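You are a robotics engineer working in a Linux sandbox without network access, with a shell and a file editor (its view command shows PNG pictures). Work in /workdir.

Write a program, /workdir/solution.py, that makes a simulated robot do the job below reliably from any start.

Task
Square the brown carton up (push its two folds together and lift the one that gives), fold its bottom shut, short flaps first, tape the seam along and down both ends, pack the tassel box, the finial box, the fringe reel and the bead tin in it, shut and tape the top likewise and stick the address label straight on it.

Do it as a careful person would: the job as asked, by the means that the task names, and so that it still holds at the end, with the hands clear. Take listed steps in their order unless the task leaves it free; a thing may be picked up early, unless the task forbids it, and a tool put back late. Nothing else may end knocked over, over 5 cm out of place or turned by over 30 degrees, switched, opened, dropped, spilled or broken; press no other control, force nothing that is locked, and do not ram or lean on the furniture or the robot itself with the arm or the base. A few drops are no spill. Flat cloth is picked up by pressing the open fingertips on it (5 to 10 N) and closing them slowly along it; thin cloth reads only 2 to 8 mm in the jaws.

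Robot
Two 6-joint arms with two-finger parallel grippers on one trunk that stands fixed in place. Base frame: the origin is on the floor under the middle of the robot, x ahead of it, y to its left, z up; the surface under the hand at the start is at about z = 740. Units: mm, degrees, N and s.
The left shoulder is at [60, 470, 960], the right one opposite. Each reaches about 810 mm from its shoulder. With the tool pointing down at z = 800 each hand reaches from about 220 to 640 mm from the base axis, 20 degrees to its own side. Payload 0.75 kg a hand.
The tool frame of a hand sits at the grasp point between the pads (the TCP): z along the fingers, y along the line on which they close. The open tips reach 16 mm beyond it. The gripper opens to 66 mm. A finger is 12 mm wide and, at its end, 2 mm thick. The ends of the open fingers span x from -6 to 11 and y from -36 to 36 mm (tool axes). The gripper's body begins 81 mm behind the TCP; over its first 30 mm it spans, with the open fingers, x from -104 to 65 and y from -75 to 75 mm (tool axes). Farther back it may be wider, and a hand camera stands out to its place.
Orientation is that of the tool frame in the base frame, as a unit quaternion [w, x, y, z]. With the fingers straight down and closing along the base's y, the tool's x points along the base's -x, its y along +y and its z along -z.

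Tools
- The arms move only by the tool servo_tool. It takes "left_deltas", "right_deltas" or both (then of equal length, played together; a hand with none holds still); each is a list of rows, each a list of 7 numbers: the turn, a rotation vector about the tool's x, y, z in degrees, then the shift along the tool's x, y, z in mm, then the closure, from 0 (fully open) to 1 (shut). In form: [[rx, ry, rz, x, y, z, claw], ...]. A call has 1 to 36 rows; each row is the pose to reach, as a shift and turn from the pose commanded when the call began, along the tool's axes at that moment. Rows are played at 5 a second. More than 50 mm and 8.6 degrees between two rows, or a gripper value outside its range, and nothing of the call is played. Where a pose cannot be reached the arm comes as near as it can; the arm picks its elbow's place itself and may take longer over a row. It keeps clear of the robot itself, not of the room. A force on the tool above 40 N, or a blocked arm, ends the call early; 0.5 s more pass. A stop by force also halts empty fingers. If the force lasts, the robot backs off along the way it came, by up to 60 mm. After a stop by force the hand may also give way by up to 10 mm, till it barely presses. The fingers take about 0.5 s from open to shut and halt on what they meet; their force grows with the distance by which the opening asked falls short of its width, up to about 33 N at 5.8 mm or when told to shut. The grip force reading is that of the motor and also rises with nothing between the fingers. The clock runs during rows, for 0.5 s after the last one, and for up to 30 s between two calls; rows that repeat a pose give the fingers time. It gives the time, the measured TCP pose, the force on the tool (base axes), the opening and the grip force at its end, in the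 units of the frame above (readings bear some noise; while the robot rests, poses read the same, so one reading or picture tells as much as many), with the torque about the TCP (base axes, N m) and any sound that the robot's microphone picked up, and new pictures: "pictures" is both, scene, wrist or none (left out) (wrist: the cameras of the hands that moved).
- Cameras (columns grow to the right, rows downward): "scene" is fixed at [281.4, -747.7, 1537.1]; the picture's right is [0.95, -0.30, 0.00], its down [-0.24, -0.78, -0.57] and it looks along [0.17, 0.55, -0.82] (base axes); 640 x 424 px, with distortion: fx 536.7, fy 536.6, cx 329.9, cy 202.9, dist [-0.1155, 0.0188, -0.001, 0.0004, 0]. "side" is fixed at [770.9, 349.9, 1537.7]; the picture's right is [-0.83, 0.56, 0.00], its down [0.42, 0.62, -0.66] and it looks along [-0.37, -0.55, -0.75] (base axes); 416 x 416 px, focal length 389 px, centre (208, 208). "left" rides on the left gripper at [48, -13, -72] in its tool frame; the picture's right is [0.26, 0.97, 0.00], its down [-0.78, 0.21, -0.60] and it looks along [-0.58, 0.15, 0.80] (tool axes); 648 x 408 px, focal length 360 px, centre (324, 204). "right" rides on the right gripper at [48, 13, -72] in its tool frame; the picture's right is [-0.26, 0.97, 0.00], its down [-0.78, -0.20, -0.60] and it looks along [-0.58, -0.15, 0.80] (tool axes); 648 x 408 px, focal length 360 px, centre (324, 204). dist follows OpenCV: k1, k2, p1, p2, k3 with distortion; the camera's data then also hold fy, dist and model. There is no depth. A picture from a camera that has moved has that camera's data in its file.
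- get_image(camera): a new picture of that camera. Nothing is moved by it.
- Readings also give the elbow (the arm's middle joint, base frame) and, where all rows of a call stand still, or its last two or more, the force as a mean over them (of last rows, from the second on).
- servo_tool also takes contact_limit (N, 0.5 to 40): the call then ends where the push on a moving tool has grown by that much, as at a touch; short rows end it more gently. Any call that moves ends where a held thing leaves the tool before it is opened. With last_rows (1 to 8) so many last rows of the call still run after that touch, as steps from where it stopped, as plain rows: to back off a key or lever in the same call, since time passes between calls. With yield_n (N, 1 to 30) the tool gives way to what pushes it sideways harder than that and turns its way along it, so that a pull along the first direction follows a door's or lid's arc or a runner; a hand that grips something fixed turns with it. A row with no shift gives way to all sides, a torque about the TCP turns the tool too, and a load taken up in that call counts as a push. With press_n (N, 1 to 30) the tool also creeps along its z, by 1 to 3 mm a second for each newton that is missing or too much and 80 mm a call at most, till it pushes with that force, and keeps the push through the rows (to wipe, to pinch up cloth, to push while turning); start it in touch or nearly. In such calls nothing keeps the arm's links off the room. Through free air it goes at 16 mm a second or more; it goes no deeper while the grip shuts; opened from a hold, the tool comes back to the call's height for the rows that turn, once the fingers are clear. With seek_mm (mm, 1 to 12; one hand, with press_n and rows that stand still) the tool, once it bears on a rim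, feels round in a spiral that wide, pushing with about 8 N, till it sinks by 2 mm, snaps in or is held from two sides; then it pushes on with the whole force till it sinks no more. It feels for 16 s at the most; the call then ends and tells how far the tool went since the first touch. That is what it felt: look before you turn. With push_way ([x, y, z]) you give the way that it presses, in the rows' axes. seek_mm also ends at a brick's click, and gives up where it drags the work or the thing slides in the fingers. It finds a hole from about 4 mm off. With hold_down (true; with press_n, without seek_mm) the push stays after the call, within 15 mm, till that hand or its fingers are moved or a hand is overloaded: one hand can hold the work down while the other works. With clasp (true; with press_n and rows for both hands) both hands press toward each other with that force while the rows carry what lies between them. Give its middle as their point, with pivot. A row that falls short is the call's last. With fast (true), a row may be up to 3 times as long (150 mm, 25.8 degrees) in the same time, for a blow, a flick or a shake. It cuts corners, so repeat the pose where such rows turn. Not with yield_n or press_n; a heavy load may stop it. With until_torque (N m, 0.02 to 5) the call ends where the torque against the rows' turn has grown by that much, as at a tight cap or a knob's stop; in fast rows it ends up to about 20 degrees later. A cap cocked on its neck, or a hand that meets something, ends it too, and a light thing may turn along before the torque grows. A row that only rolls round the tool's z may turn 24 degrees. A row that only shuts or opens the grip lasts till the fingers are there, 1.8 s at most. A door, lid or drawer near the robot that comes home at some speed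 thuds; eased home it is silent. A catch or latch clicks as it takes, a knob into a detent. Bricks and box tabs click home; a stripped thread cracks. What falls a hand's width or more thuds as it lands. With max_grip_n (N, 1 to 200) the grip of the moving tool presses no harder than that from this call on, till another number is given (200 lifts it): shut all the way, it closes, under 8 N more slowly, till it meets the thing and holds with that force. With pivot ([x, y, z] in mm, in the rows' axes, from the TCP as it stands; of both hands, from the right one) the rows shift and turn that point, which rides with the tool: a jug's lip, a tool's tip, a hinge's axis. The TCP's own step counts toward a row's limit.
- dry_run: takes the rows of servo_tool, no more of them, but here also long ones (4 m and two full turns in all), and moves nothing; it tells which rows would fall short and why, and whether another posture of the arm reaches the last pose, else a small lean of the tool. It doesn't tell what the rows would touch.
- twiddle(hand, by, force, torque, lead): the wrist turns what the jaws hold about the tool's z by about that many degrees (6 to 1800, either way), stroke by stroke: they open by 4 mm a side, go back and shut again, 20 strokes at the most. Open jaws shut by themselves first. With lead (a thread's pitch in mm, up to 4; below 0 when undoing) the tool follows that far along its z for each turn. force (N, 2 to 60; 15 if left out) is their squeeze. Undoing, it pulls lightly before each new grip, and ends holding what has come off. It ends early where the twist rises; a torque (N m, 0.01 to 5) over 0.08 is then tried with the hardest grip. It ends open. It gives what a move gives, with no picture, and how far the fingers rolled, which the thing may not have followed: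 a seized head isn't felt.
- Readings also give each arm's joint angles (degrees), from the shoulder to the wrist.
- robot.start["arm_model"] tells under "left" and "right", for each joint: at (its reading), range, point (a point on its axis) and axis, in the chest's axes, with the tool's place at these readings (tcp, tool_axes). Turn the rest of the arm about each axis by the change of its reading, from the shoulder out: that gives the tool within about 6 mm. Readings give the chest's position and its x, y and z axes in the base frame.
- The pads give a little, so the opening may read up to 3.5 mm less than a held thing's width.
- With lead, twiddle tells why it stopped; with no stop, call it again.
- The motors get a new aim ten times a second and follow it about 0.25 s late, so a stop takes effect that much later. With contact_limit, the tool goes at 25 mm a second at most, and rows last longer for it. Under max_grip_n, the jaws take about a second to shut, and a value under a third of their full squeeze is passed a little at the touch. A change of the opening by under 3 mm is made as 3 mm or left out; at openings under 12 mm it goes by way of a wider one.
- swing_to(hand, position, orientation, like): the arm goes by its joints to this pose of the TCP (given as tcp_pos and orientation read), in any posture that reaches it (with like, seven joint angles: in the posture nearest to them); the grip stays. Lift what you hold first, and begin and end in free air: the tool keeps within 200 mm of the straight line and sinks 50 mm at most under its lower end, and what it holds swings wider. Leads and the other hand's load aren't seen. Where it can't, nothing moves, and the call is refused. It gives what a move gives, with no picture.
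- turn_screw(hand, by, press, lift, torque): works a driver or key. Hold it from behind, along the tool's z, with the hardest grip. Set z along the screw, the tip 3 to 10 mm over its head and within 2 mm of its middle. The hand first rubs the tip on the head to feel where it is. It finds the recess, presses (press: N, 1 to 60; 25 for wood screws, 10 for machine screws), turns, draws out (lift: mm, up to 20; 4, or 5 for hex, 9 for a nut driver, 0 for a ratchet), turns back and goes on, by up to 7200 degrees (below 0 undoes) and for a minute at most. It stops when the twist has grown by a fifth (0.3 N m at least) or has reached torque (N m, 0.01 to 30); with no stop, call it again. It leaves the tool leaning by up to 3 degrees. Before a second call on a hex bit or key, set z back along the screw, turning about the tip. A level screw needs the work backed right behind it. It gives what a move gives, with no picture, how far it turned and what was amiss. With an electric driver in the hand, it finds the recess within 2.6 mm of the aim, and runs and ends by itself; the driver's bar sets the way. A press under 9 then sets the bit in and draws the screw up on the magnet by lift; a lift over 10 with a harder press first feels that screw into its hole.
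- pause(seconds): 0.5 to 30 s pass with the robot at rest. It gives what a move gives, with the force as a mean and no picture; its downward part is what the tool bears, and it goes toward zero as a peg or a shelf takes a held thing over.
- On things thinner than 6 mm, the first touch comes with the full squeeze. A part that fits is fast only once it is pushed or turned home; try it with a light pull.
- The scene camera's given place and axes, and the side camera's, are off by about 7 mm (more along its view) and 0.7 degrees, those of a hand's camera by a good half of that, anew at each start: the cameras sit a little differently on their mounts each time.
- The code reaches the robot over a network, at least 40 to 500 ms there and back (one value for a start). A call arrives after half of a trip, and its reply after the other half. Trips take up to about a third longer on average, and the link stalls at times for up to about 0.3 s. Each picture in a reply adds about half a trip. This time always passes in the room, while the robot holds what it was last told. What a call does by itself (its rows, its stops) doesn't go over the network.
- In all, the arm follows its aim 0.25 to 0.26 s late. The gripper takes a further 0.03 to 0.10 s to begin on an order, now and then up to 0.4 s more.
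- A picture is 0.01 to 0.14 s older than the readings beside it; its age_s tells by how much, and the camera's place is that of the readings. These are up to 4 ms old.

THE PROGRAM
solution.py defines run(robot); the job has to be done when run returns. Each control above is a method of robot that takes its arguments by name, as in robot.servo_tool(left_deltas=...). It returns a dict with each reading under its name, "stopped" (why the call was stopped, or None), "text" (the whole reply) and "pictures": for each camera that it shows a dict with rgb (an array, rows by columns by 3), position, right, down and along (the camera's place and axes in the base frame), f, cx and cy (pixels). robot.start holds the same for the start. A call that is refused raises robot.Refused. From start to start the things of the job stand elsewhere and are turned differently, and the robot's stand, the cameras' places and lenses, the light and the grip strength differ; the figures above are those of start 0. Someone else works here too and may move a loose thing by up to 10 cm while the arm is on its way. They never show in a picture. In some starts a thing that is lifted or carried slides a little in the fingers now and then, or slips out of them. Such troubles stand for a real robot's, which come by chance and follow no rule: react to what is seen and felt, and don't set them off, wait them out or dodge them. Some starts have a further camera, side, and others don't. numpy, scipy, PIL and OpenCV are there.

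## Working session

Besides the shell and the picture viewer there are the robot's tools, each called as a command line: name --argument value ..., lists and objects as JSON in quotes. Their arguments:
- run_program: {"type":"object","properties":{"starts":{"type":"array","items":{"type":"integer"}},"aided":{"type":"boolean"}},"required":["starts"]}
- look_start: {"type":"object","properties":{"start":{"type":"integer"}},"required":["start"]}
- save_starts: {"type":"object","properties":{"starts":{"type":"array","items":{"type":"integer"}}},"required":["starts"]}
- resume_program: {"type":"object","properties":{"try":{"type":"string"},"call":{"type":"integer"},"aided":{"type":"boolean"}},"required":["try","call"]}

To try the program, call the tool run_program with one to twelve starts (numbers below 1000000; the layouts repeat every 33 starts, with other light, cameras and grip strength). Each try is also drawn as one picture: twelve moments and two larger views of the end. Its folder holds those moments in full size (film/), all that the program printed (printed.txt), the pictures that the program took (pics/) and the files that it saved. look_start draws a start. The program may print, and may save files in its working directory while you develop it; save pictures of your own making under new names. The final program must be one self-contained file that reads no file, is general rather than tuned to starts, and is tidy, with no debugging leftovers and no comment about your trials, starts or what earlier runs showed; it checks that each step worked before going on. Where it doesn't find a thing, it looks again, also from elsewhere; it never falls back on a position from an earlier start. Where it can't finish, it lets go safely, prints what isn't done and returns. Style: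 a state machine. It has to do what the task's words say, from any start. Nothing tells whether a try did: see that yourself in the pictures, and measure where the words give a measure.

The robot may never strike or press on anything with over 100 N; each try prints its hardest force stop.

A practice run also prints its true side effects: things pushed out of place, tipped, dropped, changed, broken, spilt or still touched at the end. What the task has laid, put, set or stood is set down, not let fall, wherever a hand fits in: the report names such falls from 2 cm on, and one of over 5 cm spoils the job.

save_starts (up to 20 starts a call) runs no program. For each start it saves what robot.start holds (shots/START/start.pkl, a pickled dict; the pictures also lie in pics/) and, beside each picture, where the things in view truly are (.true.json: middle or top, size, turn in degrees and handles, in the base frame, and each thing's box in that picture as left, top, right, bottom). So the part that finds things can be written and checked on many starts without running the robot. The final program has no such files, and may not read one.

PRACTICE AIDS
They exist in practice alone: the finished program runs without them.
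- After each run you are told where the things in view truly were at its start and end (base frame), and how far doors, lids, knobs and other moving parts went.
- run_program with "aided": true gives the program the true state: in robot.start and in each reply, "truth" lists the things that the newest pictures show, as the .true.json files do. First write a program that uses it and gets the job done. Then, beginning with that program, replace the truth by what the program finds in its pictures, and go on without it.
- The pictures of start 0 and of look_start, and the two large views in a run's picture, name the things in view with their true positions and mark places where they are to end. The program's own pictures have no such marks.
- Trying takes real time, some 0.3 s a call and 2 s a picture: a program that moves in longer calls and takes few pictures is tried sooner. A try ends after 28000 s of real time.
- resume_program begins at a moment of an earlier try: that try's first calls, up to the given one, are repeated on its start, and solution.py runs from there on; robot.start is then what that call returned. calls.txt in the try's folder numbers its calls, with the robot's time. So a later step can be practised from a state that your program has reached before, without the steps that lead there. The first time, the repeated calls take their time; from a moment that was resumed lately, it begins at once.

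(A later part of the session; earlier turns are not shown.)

```bash
cd /workdir; ls; wc -l src/* dev/*; cat src/10_geometry.py src/20_arms.py
```

```text
__pycache__
dev
dry.py
lib
mk.sh
mont.py
pics
runs
sh.sh
shots
solution.py
src
start0
truth.py
v
zoom.py
  117 src/10_geometry.py
  280 src/20_arms.py
   93 src/40_carton.py
  102 src/50_tape.py
    0 dev/cal.json
   94 dev/col.py
   61 dev/dev.py
   18 dev/e1.py
   20 dev/e2.py
    7 dev/e3.py
   47 dev/g.py
  839 total
import re

import cv2
import numpy as np
from scipy.ndimage import map_coordinates
from scipy.optimize import least_squares
from scipy.spatial.transform import Rotation

# ---------------------------------------------------------------- geometry

TABLE = 740.0
HANDS = ("left", "right")
UP = np.array([0.0, 0.0, 1.0])


def vec(*values):
    return np.array(values, float)


def unit(v):
    return np.asarray(v, float) / np.linalg.norm(v)


def wrap(angle, period=360.0):
    return (angle + period / 2) % period - period / 2


def cos_sin(angle):
    return np.cos(np.radians(angle)), np.sin(np.radians(angle))


def heading(angle):
    return vec(*cos_sin(angle), 0)


def azimuth(v):
    return np.degrees(np.arctan2(v[1], v[0]))


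def rot_x(angle):
    c, s = cos_sin(angle)
    return np.array([[1, 0, 0], [0, c, -s], [0, s, c]])


def rot_y(angle):
    c, s = cos_sin(angle)
    return np.array([[c, 0, s], [0, 1, 0], [-s, 0, c]])


def rot_z(angle):
    c, s = cos_sin(angle)
    return np.array([[c, -s, 0], [s, c, 0], [0, 0, 1]])


def turn(rotvec):
    return cv2.Rodrigues(np.radians(np.asarray(rotvec, float)))[0]


def rotvec_of(matrix):
    return np.degrees(Rotation.from_matrix(matrix).as_rotvec())


def from_quaternion(q):
    return Rotation.from_quat([q[1], q[2], q[3], q[0]]).as_matrix()


def to_quaternion(matrix):
    x, y, z, w = Rotation.from_matrix(matrix).as_quat()
    return [float(w), float(x), float(y), float(z)]


def axes_zy(z, y):
    """Axes with the given z, and y as near to the given one as it can be."""
    z = unit(z)
    y = unit(np.asarray(y, float) - z * np.dot(y, z))
    return np.column_stack([np.cross(y, z), y, z])


def aim(towards, lean, roll=0.0):
    """Tool axes: fingers down, leaning towards an azimuth, then rolled."""
    return rot_z(towards) @ rot_y(180 - lean) @ rot_z(roll)


class Pose:
    """A place and axes; poses chain with @ and map points by being called."""

    def __init__(self, p, R=None):
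        self.p = np.array(p, float)
        self.R = np.eye(3) if R is None else R

    def __matmul__(self, other):
        return Pose(self.p + self.R @ other.p, self.R @ other.R)

    def __call__(self, points):
        return np.asarray(points, float) @ self.R.T + self.p

    def inverse(self):
        return Pose(-self.R.T @ self.p, self.R.T)

    def shifted(self, by):
        return Pose(self.p + by, self.R)

    def blend(self, other, t, about=(0, 0, 0)):
        """Part of the way to another pose; the point `about` goes straight."""
        axes = self.R @ turn(t * rotvec_of(self.R.T @ other.R))
        return Pose((1 - t) * self(about) + t * other(about) - axes @ about, axes)

    def apart(self, other):
        return np.linalg.norm(other.p - self.p), np.linalg.norm(rotvec_of(self.R.T @ other.R))

    @property
    def yaw(self):
        return azimuth(self.R[:, 0])


class Trouble(Exception):
    """A step did not work."""
# ---------------------------------------------------------------- arms

UPPER_ARM = vec(60, 0, 300)
FOREARM = 300.0
HAND_LENGTH = 199.7
TIP = 16.0
OPENING = 66.0
JOINT_LOW = vec(-175, -104, 11.3, -175, -105, -175)
JOINT_HIGH = vec(175, 70, 178, 175, 126, 175)
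STRAIGHT = 10.0  # degrees of wrist bend, under which its two rolls cannot be told apart
GIVE = vec(0.3, 0.162, 0.165, 0.9, 0.62, 2.6)  # degrees that a joint yields to one N m
DRAG = vec(0.22, 0.55, 0.40, 0.11, 0.07, 0.27)  # degrees that it trails by its friction


class Way:
    """A waypoint of one hand; what is left out stays, except the push, which ends."""

    def __init__(self, pose=None, gap=None, push=(0, 0, 0)):
        self.pose, self.gap, self.push = pose, gap, vec(*push)


def tip_at(point, axes):
    """The TCP pose that has the fingertips at a point."""
    return Pose(vec(*point) - TIP * axes[:, 2], axes)


class Arm:
    """One arm: its kinematics, the errors of its readings and what it was last told."""

    def __init__(self, name):
        self.name = name
        self.side = 1 if name == "right" else -1
        self.shoulder = vec(60, -470 * self.side, 960)
        self.errors = np.zeros(15)  # joint zeros, base shift, camera shift, camera turn
        self.read = self.sent = self.goal = None
        self.gap = self.gap_goal = OPENING
        self.force = np.zeros(3)
        self.push = np.zeros(3)
        self.trail = np.zeros(6)
        self.load = (0.0, np.zeros(3))  # weight in N and its place in the tool's axes
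        self.point = vec(0, 0, TIP)  # where the hand, or what it holds, pushes

    def chain(self, q):
        """Joint axes, points on them and the TCP pose of the ideal arm."""
        s = self.side
        base = rot_z(s * q[0])
        elbow = self.shoulder + base @ rot_y(q[1]) @ UPPER_ARM
        fore = base @ rot_y(q[1] + q[2])
        wrist = elbow + FOREARM * fore[:, 2]
        rolled = fore @ rot_z(s * q[3])
        tool = rolled @ rot_y(q[4]) @ rot_z(s * q[5])
        axes = np.array([s * UP, base[:, 1], base[:, 1], s * fore[:, 2], rolled[:, 1], s * tool[:, 2]])
        points = np.array([self.shoulder, self.shoulder, elbow, wrist, wrist, wrist])
        return axes, points, Pose(wrist + HAND_LENGTH * tool[:, 2], tool)

    def forward(self, q):
        return self.chain(q)[2]

    def inverse(self, pose, near=None):
        """Joint angles of the ideal arm; beyond its reach, those of the stretched arm."""
        s = self.side
        w = pose.p - HAND_LENGTH * pose.R[:, 2] - self.shoulder
        upper = np.linalg.norm(UPPER_ARM)
        kink = np.degrees(np.arctan2(UPPER_ARM[0], UPPER_ARM[2]))
        c = (w @ w - upper ** 2 - FOREARM ** 2) / (2 * upper * FOREARM)
        bend = np.arccos(np.clip(c, -1, 1))
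        lift = np.arctan2(np.hypot(w[0], w[1]), w[2])
        lift -= np.arctan2(FOREARM * np.sin(bend), upper + FOREARM * np.cos(bend))
        yaw, q2, q3 = azimuth(w), np.degrees(lift) - kink, np.degrees(bend) + kink
        m = (rot_z(yaw) @ rot_y(q2 + q3)).T @ pose.R
        q4, q6 = azimuth(m[:, 2]), azimuth((-m[2, 0], m[2, 1]))
        q5 = np.degrees(np.arccos(np.clip(m[2, 2], -1, 1)))
        both = [vec(s * yaw, q2, q3, s * q4, q5, s * q6),
                vec(s * yaw, q2, q3, s * wrap(q4 + 180), -q5, s * wrap(q6 + 180))]
        if near is None:
            return min(both, key=lambda q: abs(q[3]))
        for q in both:
            q[[3, 5]] = near[[3, 5]] + wrap(q[[3, 5]] - near[[3, 5]])
        return min(both, key=lambda q: np.abs(q - near).sum())

    def true_pose(self, q, errors=None):
        errors = self.errors if errors is None else errors
        return self.forward(q + errors[:6]).shifted(errors[6:9])

    def joints_for(self, pose, near=None):
        """The joint readings at which the tool truly has this pose."""
        zeros = self.errors[:6]
        return self.inverse(pose.shifted(-self.errors[6:9]), None if near is None else near + zeros) - zeros

    def room(self, q):
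        """Degrees left to the nearest joint limit; not over 0 if the arm is stretched out."""
        return min((q + self.errors[:6] - JOINT_LOW).min(), (q - JOINT_LOW).min(), (JOINT_HIGH - q).min())

    def postures(self, poses):
        """For each way of holding the wrist, the joint angles along a path of poses."""
        plain = self.joints_for(poses[0])
        flipped = plain * vec(1, 1, 1, 1, -1, 1) + vec(0, 0, 0, 180, 0, 180)
        flipped[[3, 5]] = wrap(flipped[[3, 5]])
        tracks = []
        for q in (plain, flipped):
            track = []
            for pose in poses:
                q = self.joints_for(pose, q)
                track.append(q)
            tracks.append(np.array(track))
        return tracks

    def track_room(self, track):
        """Degrees left to the limits along a track; a wrist that rolls fast counts as a limit."""
        jerk = np.abs(np.diff(track[:, 3], prepend=track[0, 3])).max()
        return min(min(self.room(q) for q in track), 100 - jerk)

    def best_track(self, poses):
        """The roomier posture; of two with room enough, the nearer."""
        return max(self.postures(poses), key=lambda t: min(self.track_room(t), 20) - np.abs(t[0] - self.goal).max() / 100)

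    @property
    def pose(self):
        return self.true_pose(self.read)

    @property
    def aimed(self):
        return self.true_pose(self.goal)

    def command_for(self, q, trail, push):
        """The pose to ask for, so that the soft joints come to q and press with the push."""
        axes, points, tool = self.chain(q)
        shoulder, elbow, wrist = points[1:4]
        loads = [(1, -7.85 * UP, shoulder + 0.65 * (elbow - shoulder)),
                 (2, -3.14 * UP, elbow + 0.35 * (wrist - elbow)),
                 (3, -3.92 * UP, elbow + 0.85 * (wrist - elbow)),
                 (4, -1.08 * UP, wrist + 45 * tool.R[:, 2]),
                 (5, -5.40 * UP, wrist + tool.R @ vec(-12, 0, 105)),
                 (5, -self.load[0] * UP, tool(self.load[1])),
                 (5, -push, tool(self.point))]
        torque = np.zeros(6)
        for last, force, place in loads:
            torque[:last + 1] += np.sum(np.cross(place - points, force) * axes, axis=1)[:last + 1] / 1000
        return self.forward(q - GIVE * torque + DRAG * trail)


class Robot:
    """Moves the hands along true poses in the base frame."""

    def __init__(self, link):
        self.link = link
        self.arms = {name: Arm(name) for name in HANDS}
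        self.left, self.right = self.arms["left"], self.arms["right"]
        self.heard = []
        self.note(link.start)
        for arm in self.arms.values():
            arm.goal = arm.read

    def note(self, reply):
        for name, arm in self.arms.items():
            if name + "_tcp_pos" in reply:
                pose = Pose(reply[name + "_tcp_pos"], from_quaternion(reply[name + "_orientation"]))
                joints = np.delete(vec(*reply[name + "_joint angles"]), 2)
                arm.read, arm.read_pose = joints, pose
                arm.gap, arm.force = reply[name + "_finger_gap"], vec(*reply[name + "_ft_force"])
        self.heard += re.findall(r"\w+", " ".join(re.findall(r"heard: (.*)", reply["text"])))
        return reply

    def swing(self, arm, q):
        """Goes by the joints through free air; also settles what the commanded pose is."""
        pose = arm.command_for(q, np.zeros(6), np.zeros(3))
        try:
            reply = self.link.swing_to(hand=arm.name, position=pose.p.tolist(), orientation=to_quaternion(pose.R),
                                       like=np.insert(q, 2, 0).tolist())
        except self.link.Refused as why:
            raise Trouble(f"the {arm.name} arm cannot swing: {why}")
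        self.note(reply)
        arm.sent, arm.goal, arm.trail, arm.push = pose, q, np.zeros(6), np.zeros(3)
        if reply["stopped"]:
            arm.sent, arm.goal = arm.read_pose, arm.read
            raise Trouble(reply["stopped"])

    def plan(self, legs, speed, spin):
        """Rows of (joints, gap, push) for each hand that the legs name."""
        arms = [arm for arm in self.arms.values() if any(arm.name in leg for leg in legs)]
        now = {arm.name: (arm.goal, arm.gap_goal, arm.push) for arm in arms}
        rows = []
        for leg in legs:
            count, ends = leg.get("rows", 1), {}
            for arm in arms:
                q, gap, push = now[arm.name]
                way = leg.get(arm.name, Way(push=push))
                start = arm.true_pose(q)
                target = start if way.pose is None else way.pose
                by_joints = not isinstance(target, Pose)
                if by_joints:
                    track = [arm.true_pose(q + t * (target - q)) for t in np.linspace(0, 1, 9)]
                    shift, angle = 8 * np.max([a.apart(b) for a, b in zip(track, track[1:])], axis=0)
                else:
                    shift, angle = start.apart(target)
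                count = max(count, 5 * shift / leg.get("speed", speed), 5 * angle / leg.get("spin", spin))
                ends[arm.name] = (start, target, by_joints, gap if way.gap is None else way.gap, way.push)
            count = int(np.ceil(count - 1e-6))
            begin = dict(now)
            for t in np.arange(1, count + 1) / count:
                for arm in arms:
                    start, target, by_joints, gap, push = ends[arm.name]
                    q0, gap0, push0 = begin[arm.name]
                    if by_joints:
                        q = q0 + t * (target - q0)
                    else:
                        q = arm.joints_for(start.blend(target, t, arm.point), now[arm.name][0])
                    if (q < JOINT_LOW - 4).any() or (q > JOINT_HIGH + 2).any():
                        raise Trouble(f"the {arm.name} arm cannot reach {np.round(arm.true_pose(q).p)}")
                    now[arm.name] = (q, gap0 + t * (gap - gap0), push0 + t * (push - push0))
                rows.append(dict(now))
        return arms, rows

    def commands(self, arms, rows):
        """The poses and gaps to ask for, in steps that one row of the servo can take."""
        steps, before = [], {arm.name: (arm.sent, arm.gap_goal) for arm in arms}
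        for row in rows:
            after = {}
            for arm in arms:
                q, gap, push = row[arm.name]
                arm.trail = np.clip(arm.trail + (q - arm.goal) / (0.5 * DRAG), -1, 1)
                arm.goal, arm.gap_goal, arm.push = q, gap, push
                after[arm.name] = (arm.command_for(q, arm.trail, push), gap)
            shift, angle = np.max([before[name][0].apart(after[name][0]) for name in after], axis=0)
            count = int(max(shift / 48, angle / 8.3)) + 1
            steps += [{name: (before[name][0].blend(pose, (i + 1) / count), gap) for name, (pose, gap) in after.items()}
                      for i in range(count)]
            before = after
        return steps

    def move(self, *legs, speed=200.0, spin=37.0, may_stop=False, **options):
        """Plays legs of the form {hand: Way}; a Way holds a pose or joint angles."""
        arms, rows = self.plan(legs, speed, spin)
        steps = self.commands(arms, rows)
        for first in range(0, len(steps), 36):
            deltas = {}
            for arm in arms:
                origin = arm.sent.inverse()
                deltas[arm.name + "_deltas"] = lines = []
                for arm.sent, gap in (step[arm.name] for step in steps[first:first + 36]):
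                    delta = origin @ arm.sent
                    lines.append([*rotvec_of(delta.R).tolist(), *delta.p.tolist(),
                                  float(np.clip(1 - gap / OPENING, 0, 1))])
            reply = self.note(self.link.servo_tool(**deltas, **options))
            if reply["stopped"]:
                for arm in arms:
                    arm.sent, arm.goal, arm.push = arm.read_pose, arm.read, np.zeros(3)
                    arm.gap_goal = OPENING * (1 - deltas[arm.name + "_deltas"][-1][-1])
                if not may_stop:
                    raise Trouble(reply["stopped"])
                break
        return reply

    def travel(self, **paths):
        """Takes each hand through free air to the start of its path, in a posture that suits the whole path."""
        ways = {name: [way if isinstance(way, Way) else Way(way) for way in path] for name, path in paths.items()}
        self.reach({name: Way(self.arms[name].best_track([way.pose for way in path])[0], path[0].gap)
                    for name, path in ways.items()})

    def reach(self, leg):
        """Goes to joint angles; the servo cannot pass a straight wrist, so that bit is swung."""
        before, beyond = {}, {}
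        for name, way in leg.items():
            start, end = self.arms[name].goal, way.pose
            if start[4] * end[4] < 0 or min(abs(start[4]), abs(end[4])) < STRAIGHT - 1:
                span = end[4] - start[4] or 1e-3
                first, last = np.clip(sorted((bend - start[4]) / span for bend in (-STRAIGHT, STRAIGHT)), 0, 1)
                beyond[name] = start + last * (end - start)
                before[name] = Way(start + first * (end - start), way.gap)
        if beyond:
            self.move({**leg, **before})
            for name, q in beyond.items():
                self.swing(self.arms[name], q)
        self.move({name: leg[name] for name in beyond or leg})

    def go(self, arm, *ways, **options):
        return self.move(*({arm.name: way if isinstance(way, Way) else Way(way)} for way in ways), **options)

    def set_gap(self, arm, gap, rows=3, **options):
        return self.move({arm.name: Way(gap=gap, push=arm.push)}, {"rows": rows}, **options)
```

```bash
cd /workdir; cat src/40_carton.py src/50_tape.py; cat dev/dev.py dev/g.py; cat mk.sh
```

```text
# ---------------------------------------------------------------- handling the carton
# The carton's frame: origin amid the walls, x to the left wall, y to the back wall, z to the top.
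# The seam's frame: origin amid the upper opening at the long flaps' hinges, x along the seam, z up.

LENGTH, WIDTH, CARD, FLAP = 240.0, 170.0, 3.5, 85.0  # inside measures; the card's thickness
LONG_HINGE, SHORT_HINGE = 51.0, 47.0  # from the walls' middle
CLASP = 14.0  # N


def seam_of(carton):
    return Pose(carton.p + LONG_HINGE * UP, rot_z(carton.yaw))


def raised(way, by):
    return Way(way.pose.shifted(by * UP), gap=way.gap)


def clasp_way(carton, side, pitch, roll, out=0.0, push=0.0, offset=(0, 0), gap=OPENING):
    """Fingertips on an end wall (side 1 is the left one), pitched towards the carton's top."""
    c, s = cos_sin(pitch)
    axes = axes_zy((-side * c, 0, s), (0, 1, 0)) @ rot_z(roll)
    point = (side * (LENGTH / 2 + CARD + 6 * abs(s) + out), *offset)
    return Way(carton @ tip_at(point, axes), gap=gap, push=-side * push * carton.R[:, 0])


def flap_way(seam, inward, angle, radius, axes, off, gap, push=0.0, along=0.0):
    """Fingertips on the outside of the flap that folds towards the azimuth `inward` of the seam's frame."""
    n = heading(inward)
    hinge = -n * LENGTH / 2 + (SHORT_HINGE - LONG_HINGE) * UP if inward % 180 == 0 else -n * WIDTH / 2
    c, s = cos_sin(angle)
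    outward = s * UP - c * n
    point = hinge + radius * (s * n + c * UP) + (CARD + off) * outward + vec(along, 0, 0)
    return Way(seam @ tip_at(point, axes), gap=gap, push=-push * seam.R @ outward)


def play(robot, legs, **options):
    """Travels to the first leg and plays the others."""
    robot.travel(**{name: [leg[name] for leg in legs if name in leg] for name in HANDS if name in legs[0]})
    return robot.move(*legs[1:], **options)


def fold_short_flaps(robot, seam):
    """Bends both short flaps right down inside, so that they spring back to about level."""
    def both(angle, off=None, push=1.0):
        lean = np.interp(angle, (60, 90, 168), (35, 30, 1))
        off = np.interp(angle, (60, 168), (3, 6)) if off is None else off
        push *= np.interp(angle, (0, 25, 110, 168), (0, 3, 4, 7))
        return {"left": flap_way(seam, 180, angle, 50, aim(180, lean), off, 20, push),
                "right": flap_way(seam, 0, angle, 50, aim(0, lean, 180), off, 20, push)}

    above = {name: raised(way, 75) for name, way in both(0, 35).items()}
    down = [both(angle) for angle in (*range(0, 166, 15), 168)]
    robot.travel(**{name: [above[name], *(leg[name] for leg in down)] for name in HANDS})
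    robot.move(both(0, 20))
    robot.move(*down, speed=50, spin=20)
    robot.move(*(both(angle, push=0) for angle in range(150, 44, -15)),
               {name: raised(way, 70) for name, way in both(45).items()}, speed=90)


def long_way(seam, name, angle, radius=66, push=0.0, off=4.0):
    """The left hand folds the long flap on the far side, the right hand the near one."""
    inward, towards = (90, 155) if name == "left" else (-90, -25)
    return flap_way(seam, inward, angle, radius, aim(towards, 55), off, 0, push)


def hold_way(seam, height, gap, push=0.0):
    """The left fingertips astride the seam, on both long flaps."""
    return Way(seam @ tip_at((50, 0, height + 7), aim(180, 40)), gap=gap, push=-push * UP)


def fold_long_flaps(robot, seam, say=lambda t: None):
    """Starts each long flap while the other hand backs the carton up, low on its flap; then folds both flat."""
    def both(left, right):
        return {"left": long_way(seam, "left", *left), "right": long_way(seam, "right", *right)}

    above = {name: raised(long_way(seam, name, 0, off=25), 60) for name in HANDS}
    first = [both((0, 36, 0), (0, 66, 0)), both((4, 36, 5), (10, 66, 5)), both((8, 36, 9), (20, 66, 9)),
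             both((8, 36, 8), (35, 66, 9)), both((6, 36, 6), (50, 66, 9)), both((4, 36, 3), (60, 66, 9))]
    second = [both((0, 66, 0), (45, 36, 5)), both((10, 66, 5), (45, 36, 8)), both((20, 66, 9), (45, 36, 12)),
              both((35, 66, 9), (45, 36, 11)), both((50, 66, 9), (50, 45, 10))]
    flat = [both((angle, 66, 9), (angle, 66, 9)) for angle in (62, 76, 90)]
    robot.travel(left=[above["left"], *(leg["left"] for leg in first + flat), hold_way(seam, 0, 34)],
                 right=[above["right"], *(leg["right"] for leg in first + flat)])
    robot.move(both((0, 36, 0, 15), (0, 66, 0, 15)))
    robot.move(*first, speed=45); say('first')
    robot.move(*second, speed=45); say('second')
    robot.move(*flat, speed=45); say('flat')
    robot.go(robot.left, *(long_way(seam, "left", angle, push=push) for angle, push in ((70, 5), (45, 0), (30, 0))),
             hold_way(seam, 70, OPENING), speed=90)
    robot.go(robot.left, hold_way(seam, 45, OPENING), hold_way(seam, 20, 50, 5), hold_way(seam, 0, 34, 10), speed=50)
    right = long_way(seam, "right", 90)
    robot.move({"left": hold_way(seam, 0, 34, 22), "right": right, "rows": 4},
               {"right": Way(right.pose.shifted(seam.R @ vec(-70, 30, 100)))})
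# ---------------------------------------------------------------- the tape gun
# The gun's frame, as it lies on its side: x to the nose, z up.

ROLLER = vec(141.5, -50.5, 0)
ROLLER_RADIUS = 12.0
GUN_WEIGHT = 4.5
HANDLE_HOLD = (-42, -17, -11)


def gun_grip(arm, gun):
    """The hand's pose in the gun's frame and the joints for it, with the wrist bent the way that taping needs."""
    for lean, twist in ((lean, twist) for lean in (36, 43, 29, 50) for twist in (0, 3, -3, 6, -6)):
        tracks = arm.postures([gun @ tip_at(HANDLE_HOLD, aim(twist, lean, 180))])
        q = max((track[0] for track in tracks), key=lambda q: q[4])
        if q[4] > 15 and arm.room(q) > 5:
            return tip_at(HANDLE_HOLD, aim(0, lean, 180)), q
    raise Trouble("the tape gun is out of reach")


def hover(arm, q, height):
    """Joint angles that have the fingertips higher up, with the wrist held as it is."""
    def miss(bends):
        tip = arm.true_pose(np.r_[q[0], bends, q[3:]])((0, 0, TIP)) - target
        return [tip[2], tip @ heading(arm.side * q[0]) / 2, (bends[1] - q[2]) / 10]

    target = arm.true_pose(q)((0, 0, TIP)) + height * UP
    return np.r_[q[0], least_squares(miss, q[1:3]).x, q[3:]]


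def take_gun(robot, gun):
    arm = robot.right
    grip, q = gun_grip(arm, gun)
    robot.reach({"right": Way(hover(arm, q, 200), OPENING)})
    robot.go(arm, *(hover(arm, q, height) for height in (120, 60, 25, 0)), speed=120)
    robot.set_gap(arm, 0, rows=5)
    arm.load, arm.point = (GUN_WEIGHT, grip.inverse()((10, 0, 0))), grip.inverse()(ROLLER)
    robot.go(arm, *(hover(arm, q, height) for height in (25, 60, 120, 250)), speed=120)
    return grip, q


def roller_way(seam, grip, x, z, tilt, normal=0.0, press=0.0, pull=0.0):
    """The roller's axis at x, z from the middle of the shut face, the handle `tilt` over the way it goes."""
    c, s = cos_sin(tilt)
    axes = np.array([[-c, -s, 0], [0, 0, 1], [-s, c, 0]])
    gun = Pose(vec(x, -3, z + CARD / 2) - axes @ ROLLER, axes)
    c, s = cos_sin(normal)
    return Way(seam @ gun @ grip, push=seam.R @ (press * vec(c, 0, -s) + pull * vec(s, 0, c)))


def steady_way(seam, height, push=0.0, brace=0.0):
    """The left fingertips on the far long flap, out of the gun's way."""
    return Way(seam @ tip_at((75, -62, height + 7), aim(125, 48)), gap=20, push=seam.R @ vec(brace, 0, -push))


def tape_seam(robot, seam, grip, say=lambda t: None):
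    """One strip: up the right end, along the seam and down the left end, where lifting the gun cuts it.

    The gun twists in the fingers unless it pushes lengthwise, so it is turned in the air at each edge.
    """
    def roller(*spec):
        return roller_way(seam, grip, *spec)

    left, right = robot.left, robot.right
    wall, leg, top = LENGTH / 2 + CARD + ROLLER_RADIUS, -60, ROLLER_RADIUS
    robot.travel(right=[roller(-175, 90, 110), roller(-wall, leg, 132), roller(0, top, 80), roller(wall, leg, 28)])
    robot.go(right, roller(-165, 0, 125), roller(-150, leg, 132))
    robot.heard.clear()
    holding = left.pose((0, 0, TIP))
    robot.move({"right": roller(-wall, leg, 132)},
               {"right": roller(-wall, leg, 132, 0, 11), "rows": 4},
               {"right": roller(-wall, 0, 144, 0, 11)}, speed=30); say('wall')
    robot.move({"right": roller(-126, 14, 144, 0, 5)},
               {"right": roller(-116, 26, 138)}, speed=30); say('edge')
    along = seam.R[:, 0]
    seam = seam.shifted(along * 0.6 * np.clip((left.pose((0, 0, TIP)) - holding) @ along, -12, 12))
    robot.go(right, roller(-112, 27, 84), roller(-111, 23, 84)); say('air')
    robot.move({"right": roller(-111, top, 84, 90, 6), "rows": 5}, {"rows": 2},
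               {"right": roller(-10, top, 80, 90, 6, 1)}, speed=40); say('mid')
    longer = (seam.inverse() @ right.pose @ grip.inverse())(ROLLER)[2] - top - CARD / 2
    grip = grip.shifted(vec(-np.clip(longer, -6, 6), 0, 0))
    robot.go(left, hold_way(seam, 30, 34), steady_way(seam, 30), steady_way(seam, 0), speed=100)
    robot.move({"left": steady_way(seam, 0, 22), "rows": 3}, {"right": roller(110, top, 78, 90, 7, 1)},
               {"right": roller(128, 9, 78, 90, 7, 1)}, {"right": roller(146, 6, 78)}, speed=40); say('far')
    robot.go(right, roller(146, -4, 18)); say('air')
    robot.move({"right": roller(wall, -4, 18), "rows": 2},
               {"right": roller(wall, -4, 18, 180, 11), "left": steady_way(seam, 0, 22, 2), "rows": 5}, {"rows": 2}, speed=30); say('touch')
    robot.move({"right": roller(wall, leg, 28, 180, 11)}, {"rows": 2}, speed=30); say('down')
    unbroken = "rip" in robot.heard and "snap" not in robot.heard
    robot.move({"right": roller(148, leg + 5, 32), "left": steady_way(seam, 0, 10), "rows": 3},
               {"right": roller(168, -20, 45)}, {"right": roller(165, 45, 55)}, {"right": roller(90, 110, 70)},
               {"right": roller(-20, 140, 85), "left": steady_way(seam, 80)}, speed=120)
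    return unbroken


def return_gun(robot, q):
    arm = robot.right
    robot.reach({"right": Way(hover(arm, q, 250))})
    robot.go(arm, *(hover(arm, q, height) for height in (120, 60, 25)), speed=120)
    robot.go(arm, hover(arm, q, 0), speed=30)
    arm.load, arm.point = (0.0, np.zeros(3)), vec(0, 0, TIP)
    robot.move({"right": Way(gap=OPENING), "rows": 4})
    robot.go(arm, *(hover(arm, q, height) for height in (25, 60, 120, 200)), speed=120)
# ---------------------------------------------------------------- dev helpers
import pickle, os, json
np.set_printoptions(precision=1,suppress=True,linewidth=200)
class Spy:
    "counts calls, keeps truth"
    def __init__(s,r): s.r=r; s.start=r.start; s.Refused=r.Refused; s.n=0; s.truth={}; s.fresh=set(); s.see(r.start); s.log=[]
    def see(s,r):
        if r.get('pictures'): s.fresh|={t['name'] for t in r.get('truth',[])}
        for t in r.get('truth',[]): s.truth[t['name']]=t
    def __getattr__(s,k):
        def f(**kw):
            s.n+=1; r=getattr(s.r,k)(**kw); s.see(r); s.last=r
            ex=[l for l in r['text'].split('\n') if not l.startswith(('time','left_','right_','chest','right joints','left joints','stops so far','taken'))]
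            if ex: print('   !',s.n,k,[e[:170] for e in ex])
            return r
        return f
class Dev:
    def __init__(s,robot,state=None,cal=None):
        s.spy=Spy(robot); s.mem={}
        if state:
            import glob
            st=pickle.load(open(glob.glob(f'/workdir/runs/{state[0]:03d}_*/st{state[1]}.pkl')[0],'rb')); s.spy.n=state[1]; s.spy.truth={**st['truth'],**s.spy.truth}; s.mem=st['mem']
            s.r=Robot.__new__(Robot); s.r.link=s.spy; s.r.heard=[]; s.r.arms={h:Arm(h) for h in HANDS}; s.r.left,s.r.right=s.r.arms['left'],s.r.arms['right']
            for h in HANDS: s.r.arms[h].__dict__.update(unpack(st['arms'][h]))
            s.mem=unpack(s.mem)
        else:
            s.r=Robot(s.spy)
            if cal is not None:
                C=json.load(open('/workdir/dev/cal.json'))[str(cal)]
                for h in HANDS: s.r.arms[h].errors=vec(*C[h])
            for a in s.r.arms.values(): s.r.swing(a,a.read)
    @property
    def T(s): return s.spy.truth
    def save(s,tag=''):
        pickle.dump({'arms':{h:pack(a.__dict__) for h,a in s.r.arms.items()},'truth':s.spy.truth,'mem':pack(s.mem)},open(f'st{s.spy.n}.pkl','wb')); print('== checkpoint',s.spy.n,tag)
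    def show(s,hs=HANDS,tag=''):
        for h in hs:
            a=s.r.arms[h]; print(f'[{s.spy.n}] {tag} {h[0]} tip',a.pose((0,0,TIP)),'err',a.pose.p-a.aimed.p,rotvec_of(a.pose.R@a.aimed.R.T),'F',a.force,'gap',a.gap,'j',a.read.round().astype(int))
    def pic(s,*cams,tag=None):
        out=[]
        for c in cams:
            p=s.spy.get_image(camera=c)['pictures'][c]; out.append(p)
            cv2.imwrite(f'd{s.spy.n:04d}_{c}_{tag or ""}.jpg',p['rgb'][:,:,::-1],[1,95])
        if tag is not None: s.carton(tag)
        return out
    def carton(s,tag=''):
        T=s.T; fr=s.spy.fresh; c=T.get('brown carton',{}); i=T.get('brown carton inside',{})
        o=' '.join(''.join(w[0] for w in n[13:].replace(' flap','').split())+f"={t['now']:.0f}" for n,t in sorted(T.items()) if 'now' in t and n in fr and n.startswith('brown'))
        print(f'[{s.spy.n}] {tag} F',*((c.get('centre'),c.get('yaw'),c.get('tilt')) if 'brown carton' in fr else '?'),'in',i.get('top'),i.get('yaw'),o); s.spy.fresh=set()
def pack(x):
    if isinstance(x,dict): return {k:pack(v) for k,v in x.items()}
    if isinstance(x,(list,tuple)): return type(x)(pack(v) for v in x)
    if type(x).__module__==Pose.__module__ and hasattr(x,'__dict__') and not callable(getattr(x,'__func__',None)): return {'__cls':type(x).__name__,'d':pack(x.__dict__)}
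    return x
def unpack(x):
    if isinstance(x,dict):
        if '__cls' in x:
            o=globals()[x['__cls']].__new__(globals()[x['__cls']]); o.__dict__.update(unpack(x['d'])); return o
        return {k:unpack(v) for k,v in x.items()}
    if isinstance(x,(list,tuple)): return type(x)(unpack(v) for v in x)
    return x
def gun(d):
    g=d.T['red tape gun']; return {k:g[k] for k in ('centre','yaw','tilt','handles')}
def gun_at(p,az,phi):
    u=heading(az); c,s=cos_sin(phi); R=np.column_stack([-(c*u+s*UP),-s*u+c*UP,np.cross(UP,u)]); return Pose(vec(*p)-R@ROLLER,R)
def frame(d):
    i=d.T['brown carton inside']; C=Pose(vec(*i['top'])*vec(1,1,0),rot_z(i['yaw']+90)); return Pose(C((45,0,0)),C.R)
def lying(C,theta):
    c,s=cos_sin(theta); return C@Pose((0,-85*c,TABLE+2+83*s),np.array([[0,0,1],[1,0,0],[0,1,0.]]))
def cl(K,s,beta=0,out=0,push=0,dy=0,dz=0,flip=1,gap=66):
    c,sn=cos_sin(beta); ax=axes_zy((-s*c,0,sn),(0,flip,0))
    return Way(K@tip_at((s*(123.5+6*abs(sn)+out),dy,dz),ax),gap=gap,push=-s*push*K.R[:,0])
def two(K,**k): return {'left':cl(K,1,**k),'right':cl(K,-1,**k)}
def fold_tip(S,az,a,r=55,lean=35,roll=0,off=0,side=0,gap=None,push=0):
    "S: frame at the middle of the opening (z=long hinge level), x along seam; az: inward direction of the flap in S"
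    n=heading(az); short=az%180==0; h=-n*(120 if short else 85)+(-4*UP if short else 0); c,s=cos_sin(a); o=-c*n+s*UP
    return Way(S@tip_at(h+r*(s*n+c*UP)+(3.5+off)*o+side*np.cross(UP,n),aim(az,lean,roll)),gap=gap,push=-push*S.R@o)
def long_tip(S,sg,a,x,axes,r=55,off=0,shift=0,gap=None,push=0):
    "long flap on the side sg*y of S; axes in S; shift: TCP ahead of the touching tip"
    n=vec(0,-sg,0); c,s=cos_sin(a); o=-c*n+s*UP
    return Way(S@tip_at(vec(x,0,0)-85*n+r*(s*n+c*UP)+(3.5+off)*o+shift*n,axes),gap=gap,push=-push*S.R@o)
def up(w,z): return Way(w.pose.shifted(z*UP),gap=w.gap)
def felt(a):
    "force that the tip exerts, from the joints' deflection"
    ax,pts,tool=a.chain(a.goal); J=np.cross(ax,tool((0,0,TIP))-pts)/1000; w=1/DRAG
    return a.push+np.linalg.lstsq((J*GIVE[:,None])*w[:,None],(a.goal-a.read)*w,rcond=None)[0]
def frc(d,tag=''): print(f'[{d.spy.n}] {tag}',*[f'{h[0]} err {a.pose((0,0,TIP))-a.aimed((0,0,TIP))} felt {felt(a)}' for h,a in d.r.arms.items()])
def gun_true(d):
    g=d.T['red tape gun']; return vec(*g['centre']),vec(*g['handles'][0])
def gun_report(d,tag,cams=('scene',)):
    if hasattr(d,"dry"): return
    R=d.r.right; d.pic(*cams,tag=tag); G=R.pose@d.mem['grip'].inverse(); A=R.aimed@d.mem['grip'].inverse(); S=d.mem['S']; c,h=gun_true(d)
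    print('     roller',S.inverse()(G(ROLLER)),'aim',S.inverse()(A(ROLLER)),'slip',G.inverse()(c),G.inverse()(h)-vec(-94,-17,0),'F',R.force,'gap',R.gap,[ (n,t.get('centre'),t.get('size')) for n,t in d.T.items() if 'tape' in n and 'gun' not in n])
def gun_report(d,tag,cams=('side',)):
    if hasattr(d,"dry"): return
    R=d.r.right; d.pic(*cams,tag=None); G=R.pose@d.mem['grip'].inverse(); A=R.aimed@d.mem['grip'].inverse(); S=d.mem['S']; c,h=gun_true(d)
    v=G.inverse()(h)-G.inverse()(c); a=azimuth(-v)-azimuth((94,17)); b=np.degrees(np.arcsin(v[2]/95.5)); T=G@Pose(G.inverse()(c),rot_z(a)@rot_y(b)); T_=d.T; i=T_['brown carton inside']
    print(f'[{d.spy.n}]',tag,'roller true',S.inverse()(T(ROLLER)),'hand',S.inverse()(G(ROLLER)),'aim',S.inverse()(A(ROLLER)),'pry %.0f %.0f'%(a,b),'F',S.R.T@R.force,'gap',R.gap,'in',i['top'],i['yaw'],[round(T_['brown carton '+n+' flap']['now']) for n in ('front bottom','back bottom')],[n for n in T_ if 'tape' in n and 'gun' not in n])
def setK(d,K,**fl): d.mem.update(K=K,th=90,held=0,fl=fl)
def up_(C,az,z=876): return Pose((*C,z),rot_z(az)@rot_x(180))
def trueK(d,K):
    if hasattr(d,'dry'): return K
    i=d.T['brown carton inside']; return up_(i['top'][:2],i['yaw']+180)
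def look_at(arm,target,towards,lean,dist):
    "tool pose whose camera looks at target from dist, view direction aim(towards,lean)"
    s=arm.side; along=unit((-.58,-.15*s,.8)); right=unit((-.26*s,.97,0)); cam=Pose((48,13*s,-72),np.column_stack([right,np.cross(along,right),along]))
    A=aim(towards,lean); view=Pose(vec(*target)-dist*A[:,2],A@rot_z(90)@rot_x(-18))
    return view@cam.inverse()
#!/bin/bash
# mk.sh file... : solution.py = core sources + dev helpers + the experiment file(s)
cd /workdir; for f in src/[1-8]*.py dev/dev.py "$@"; do cat $f; echo; echo; done > solution.py; python3 -m py_compile solution.py
```

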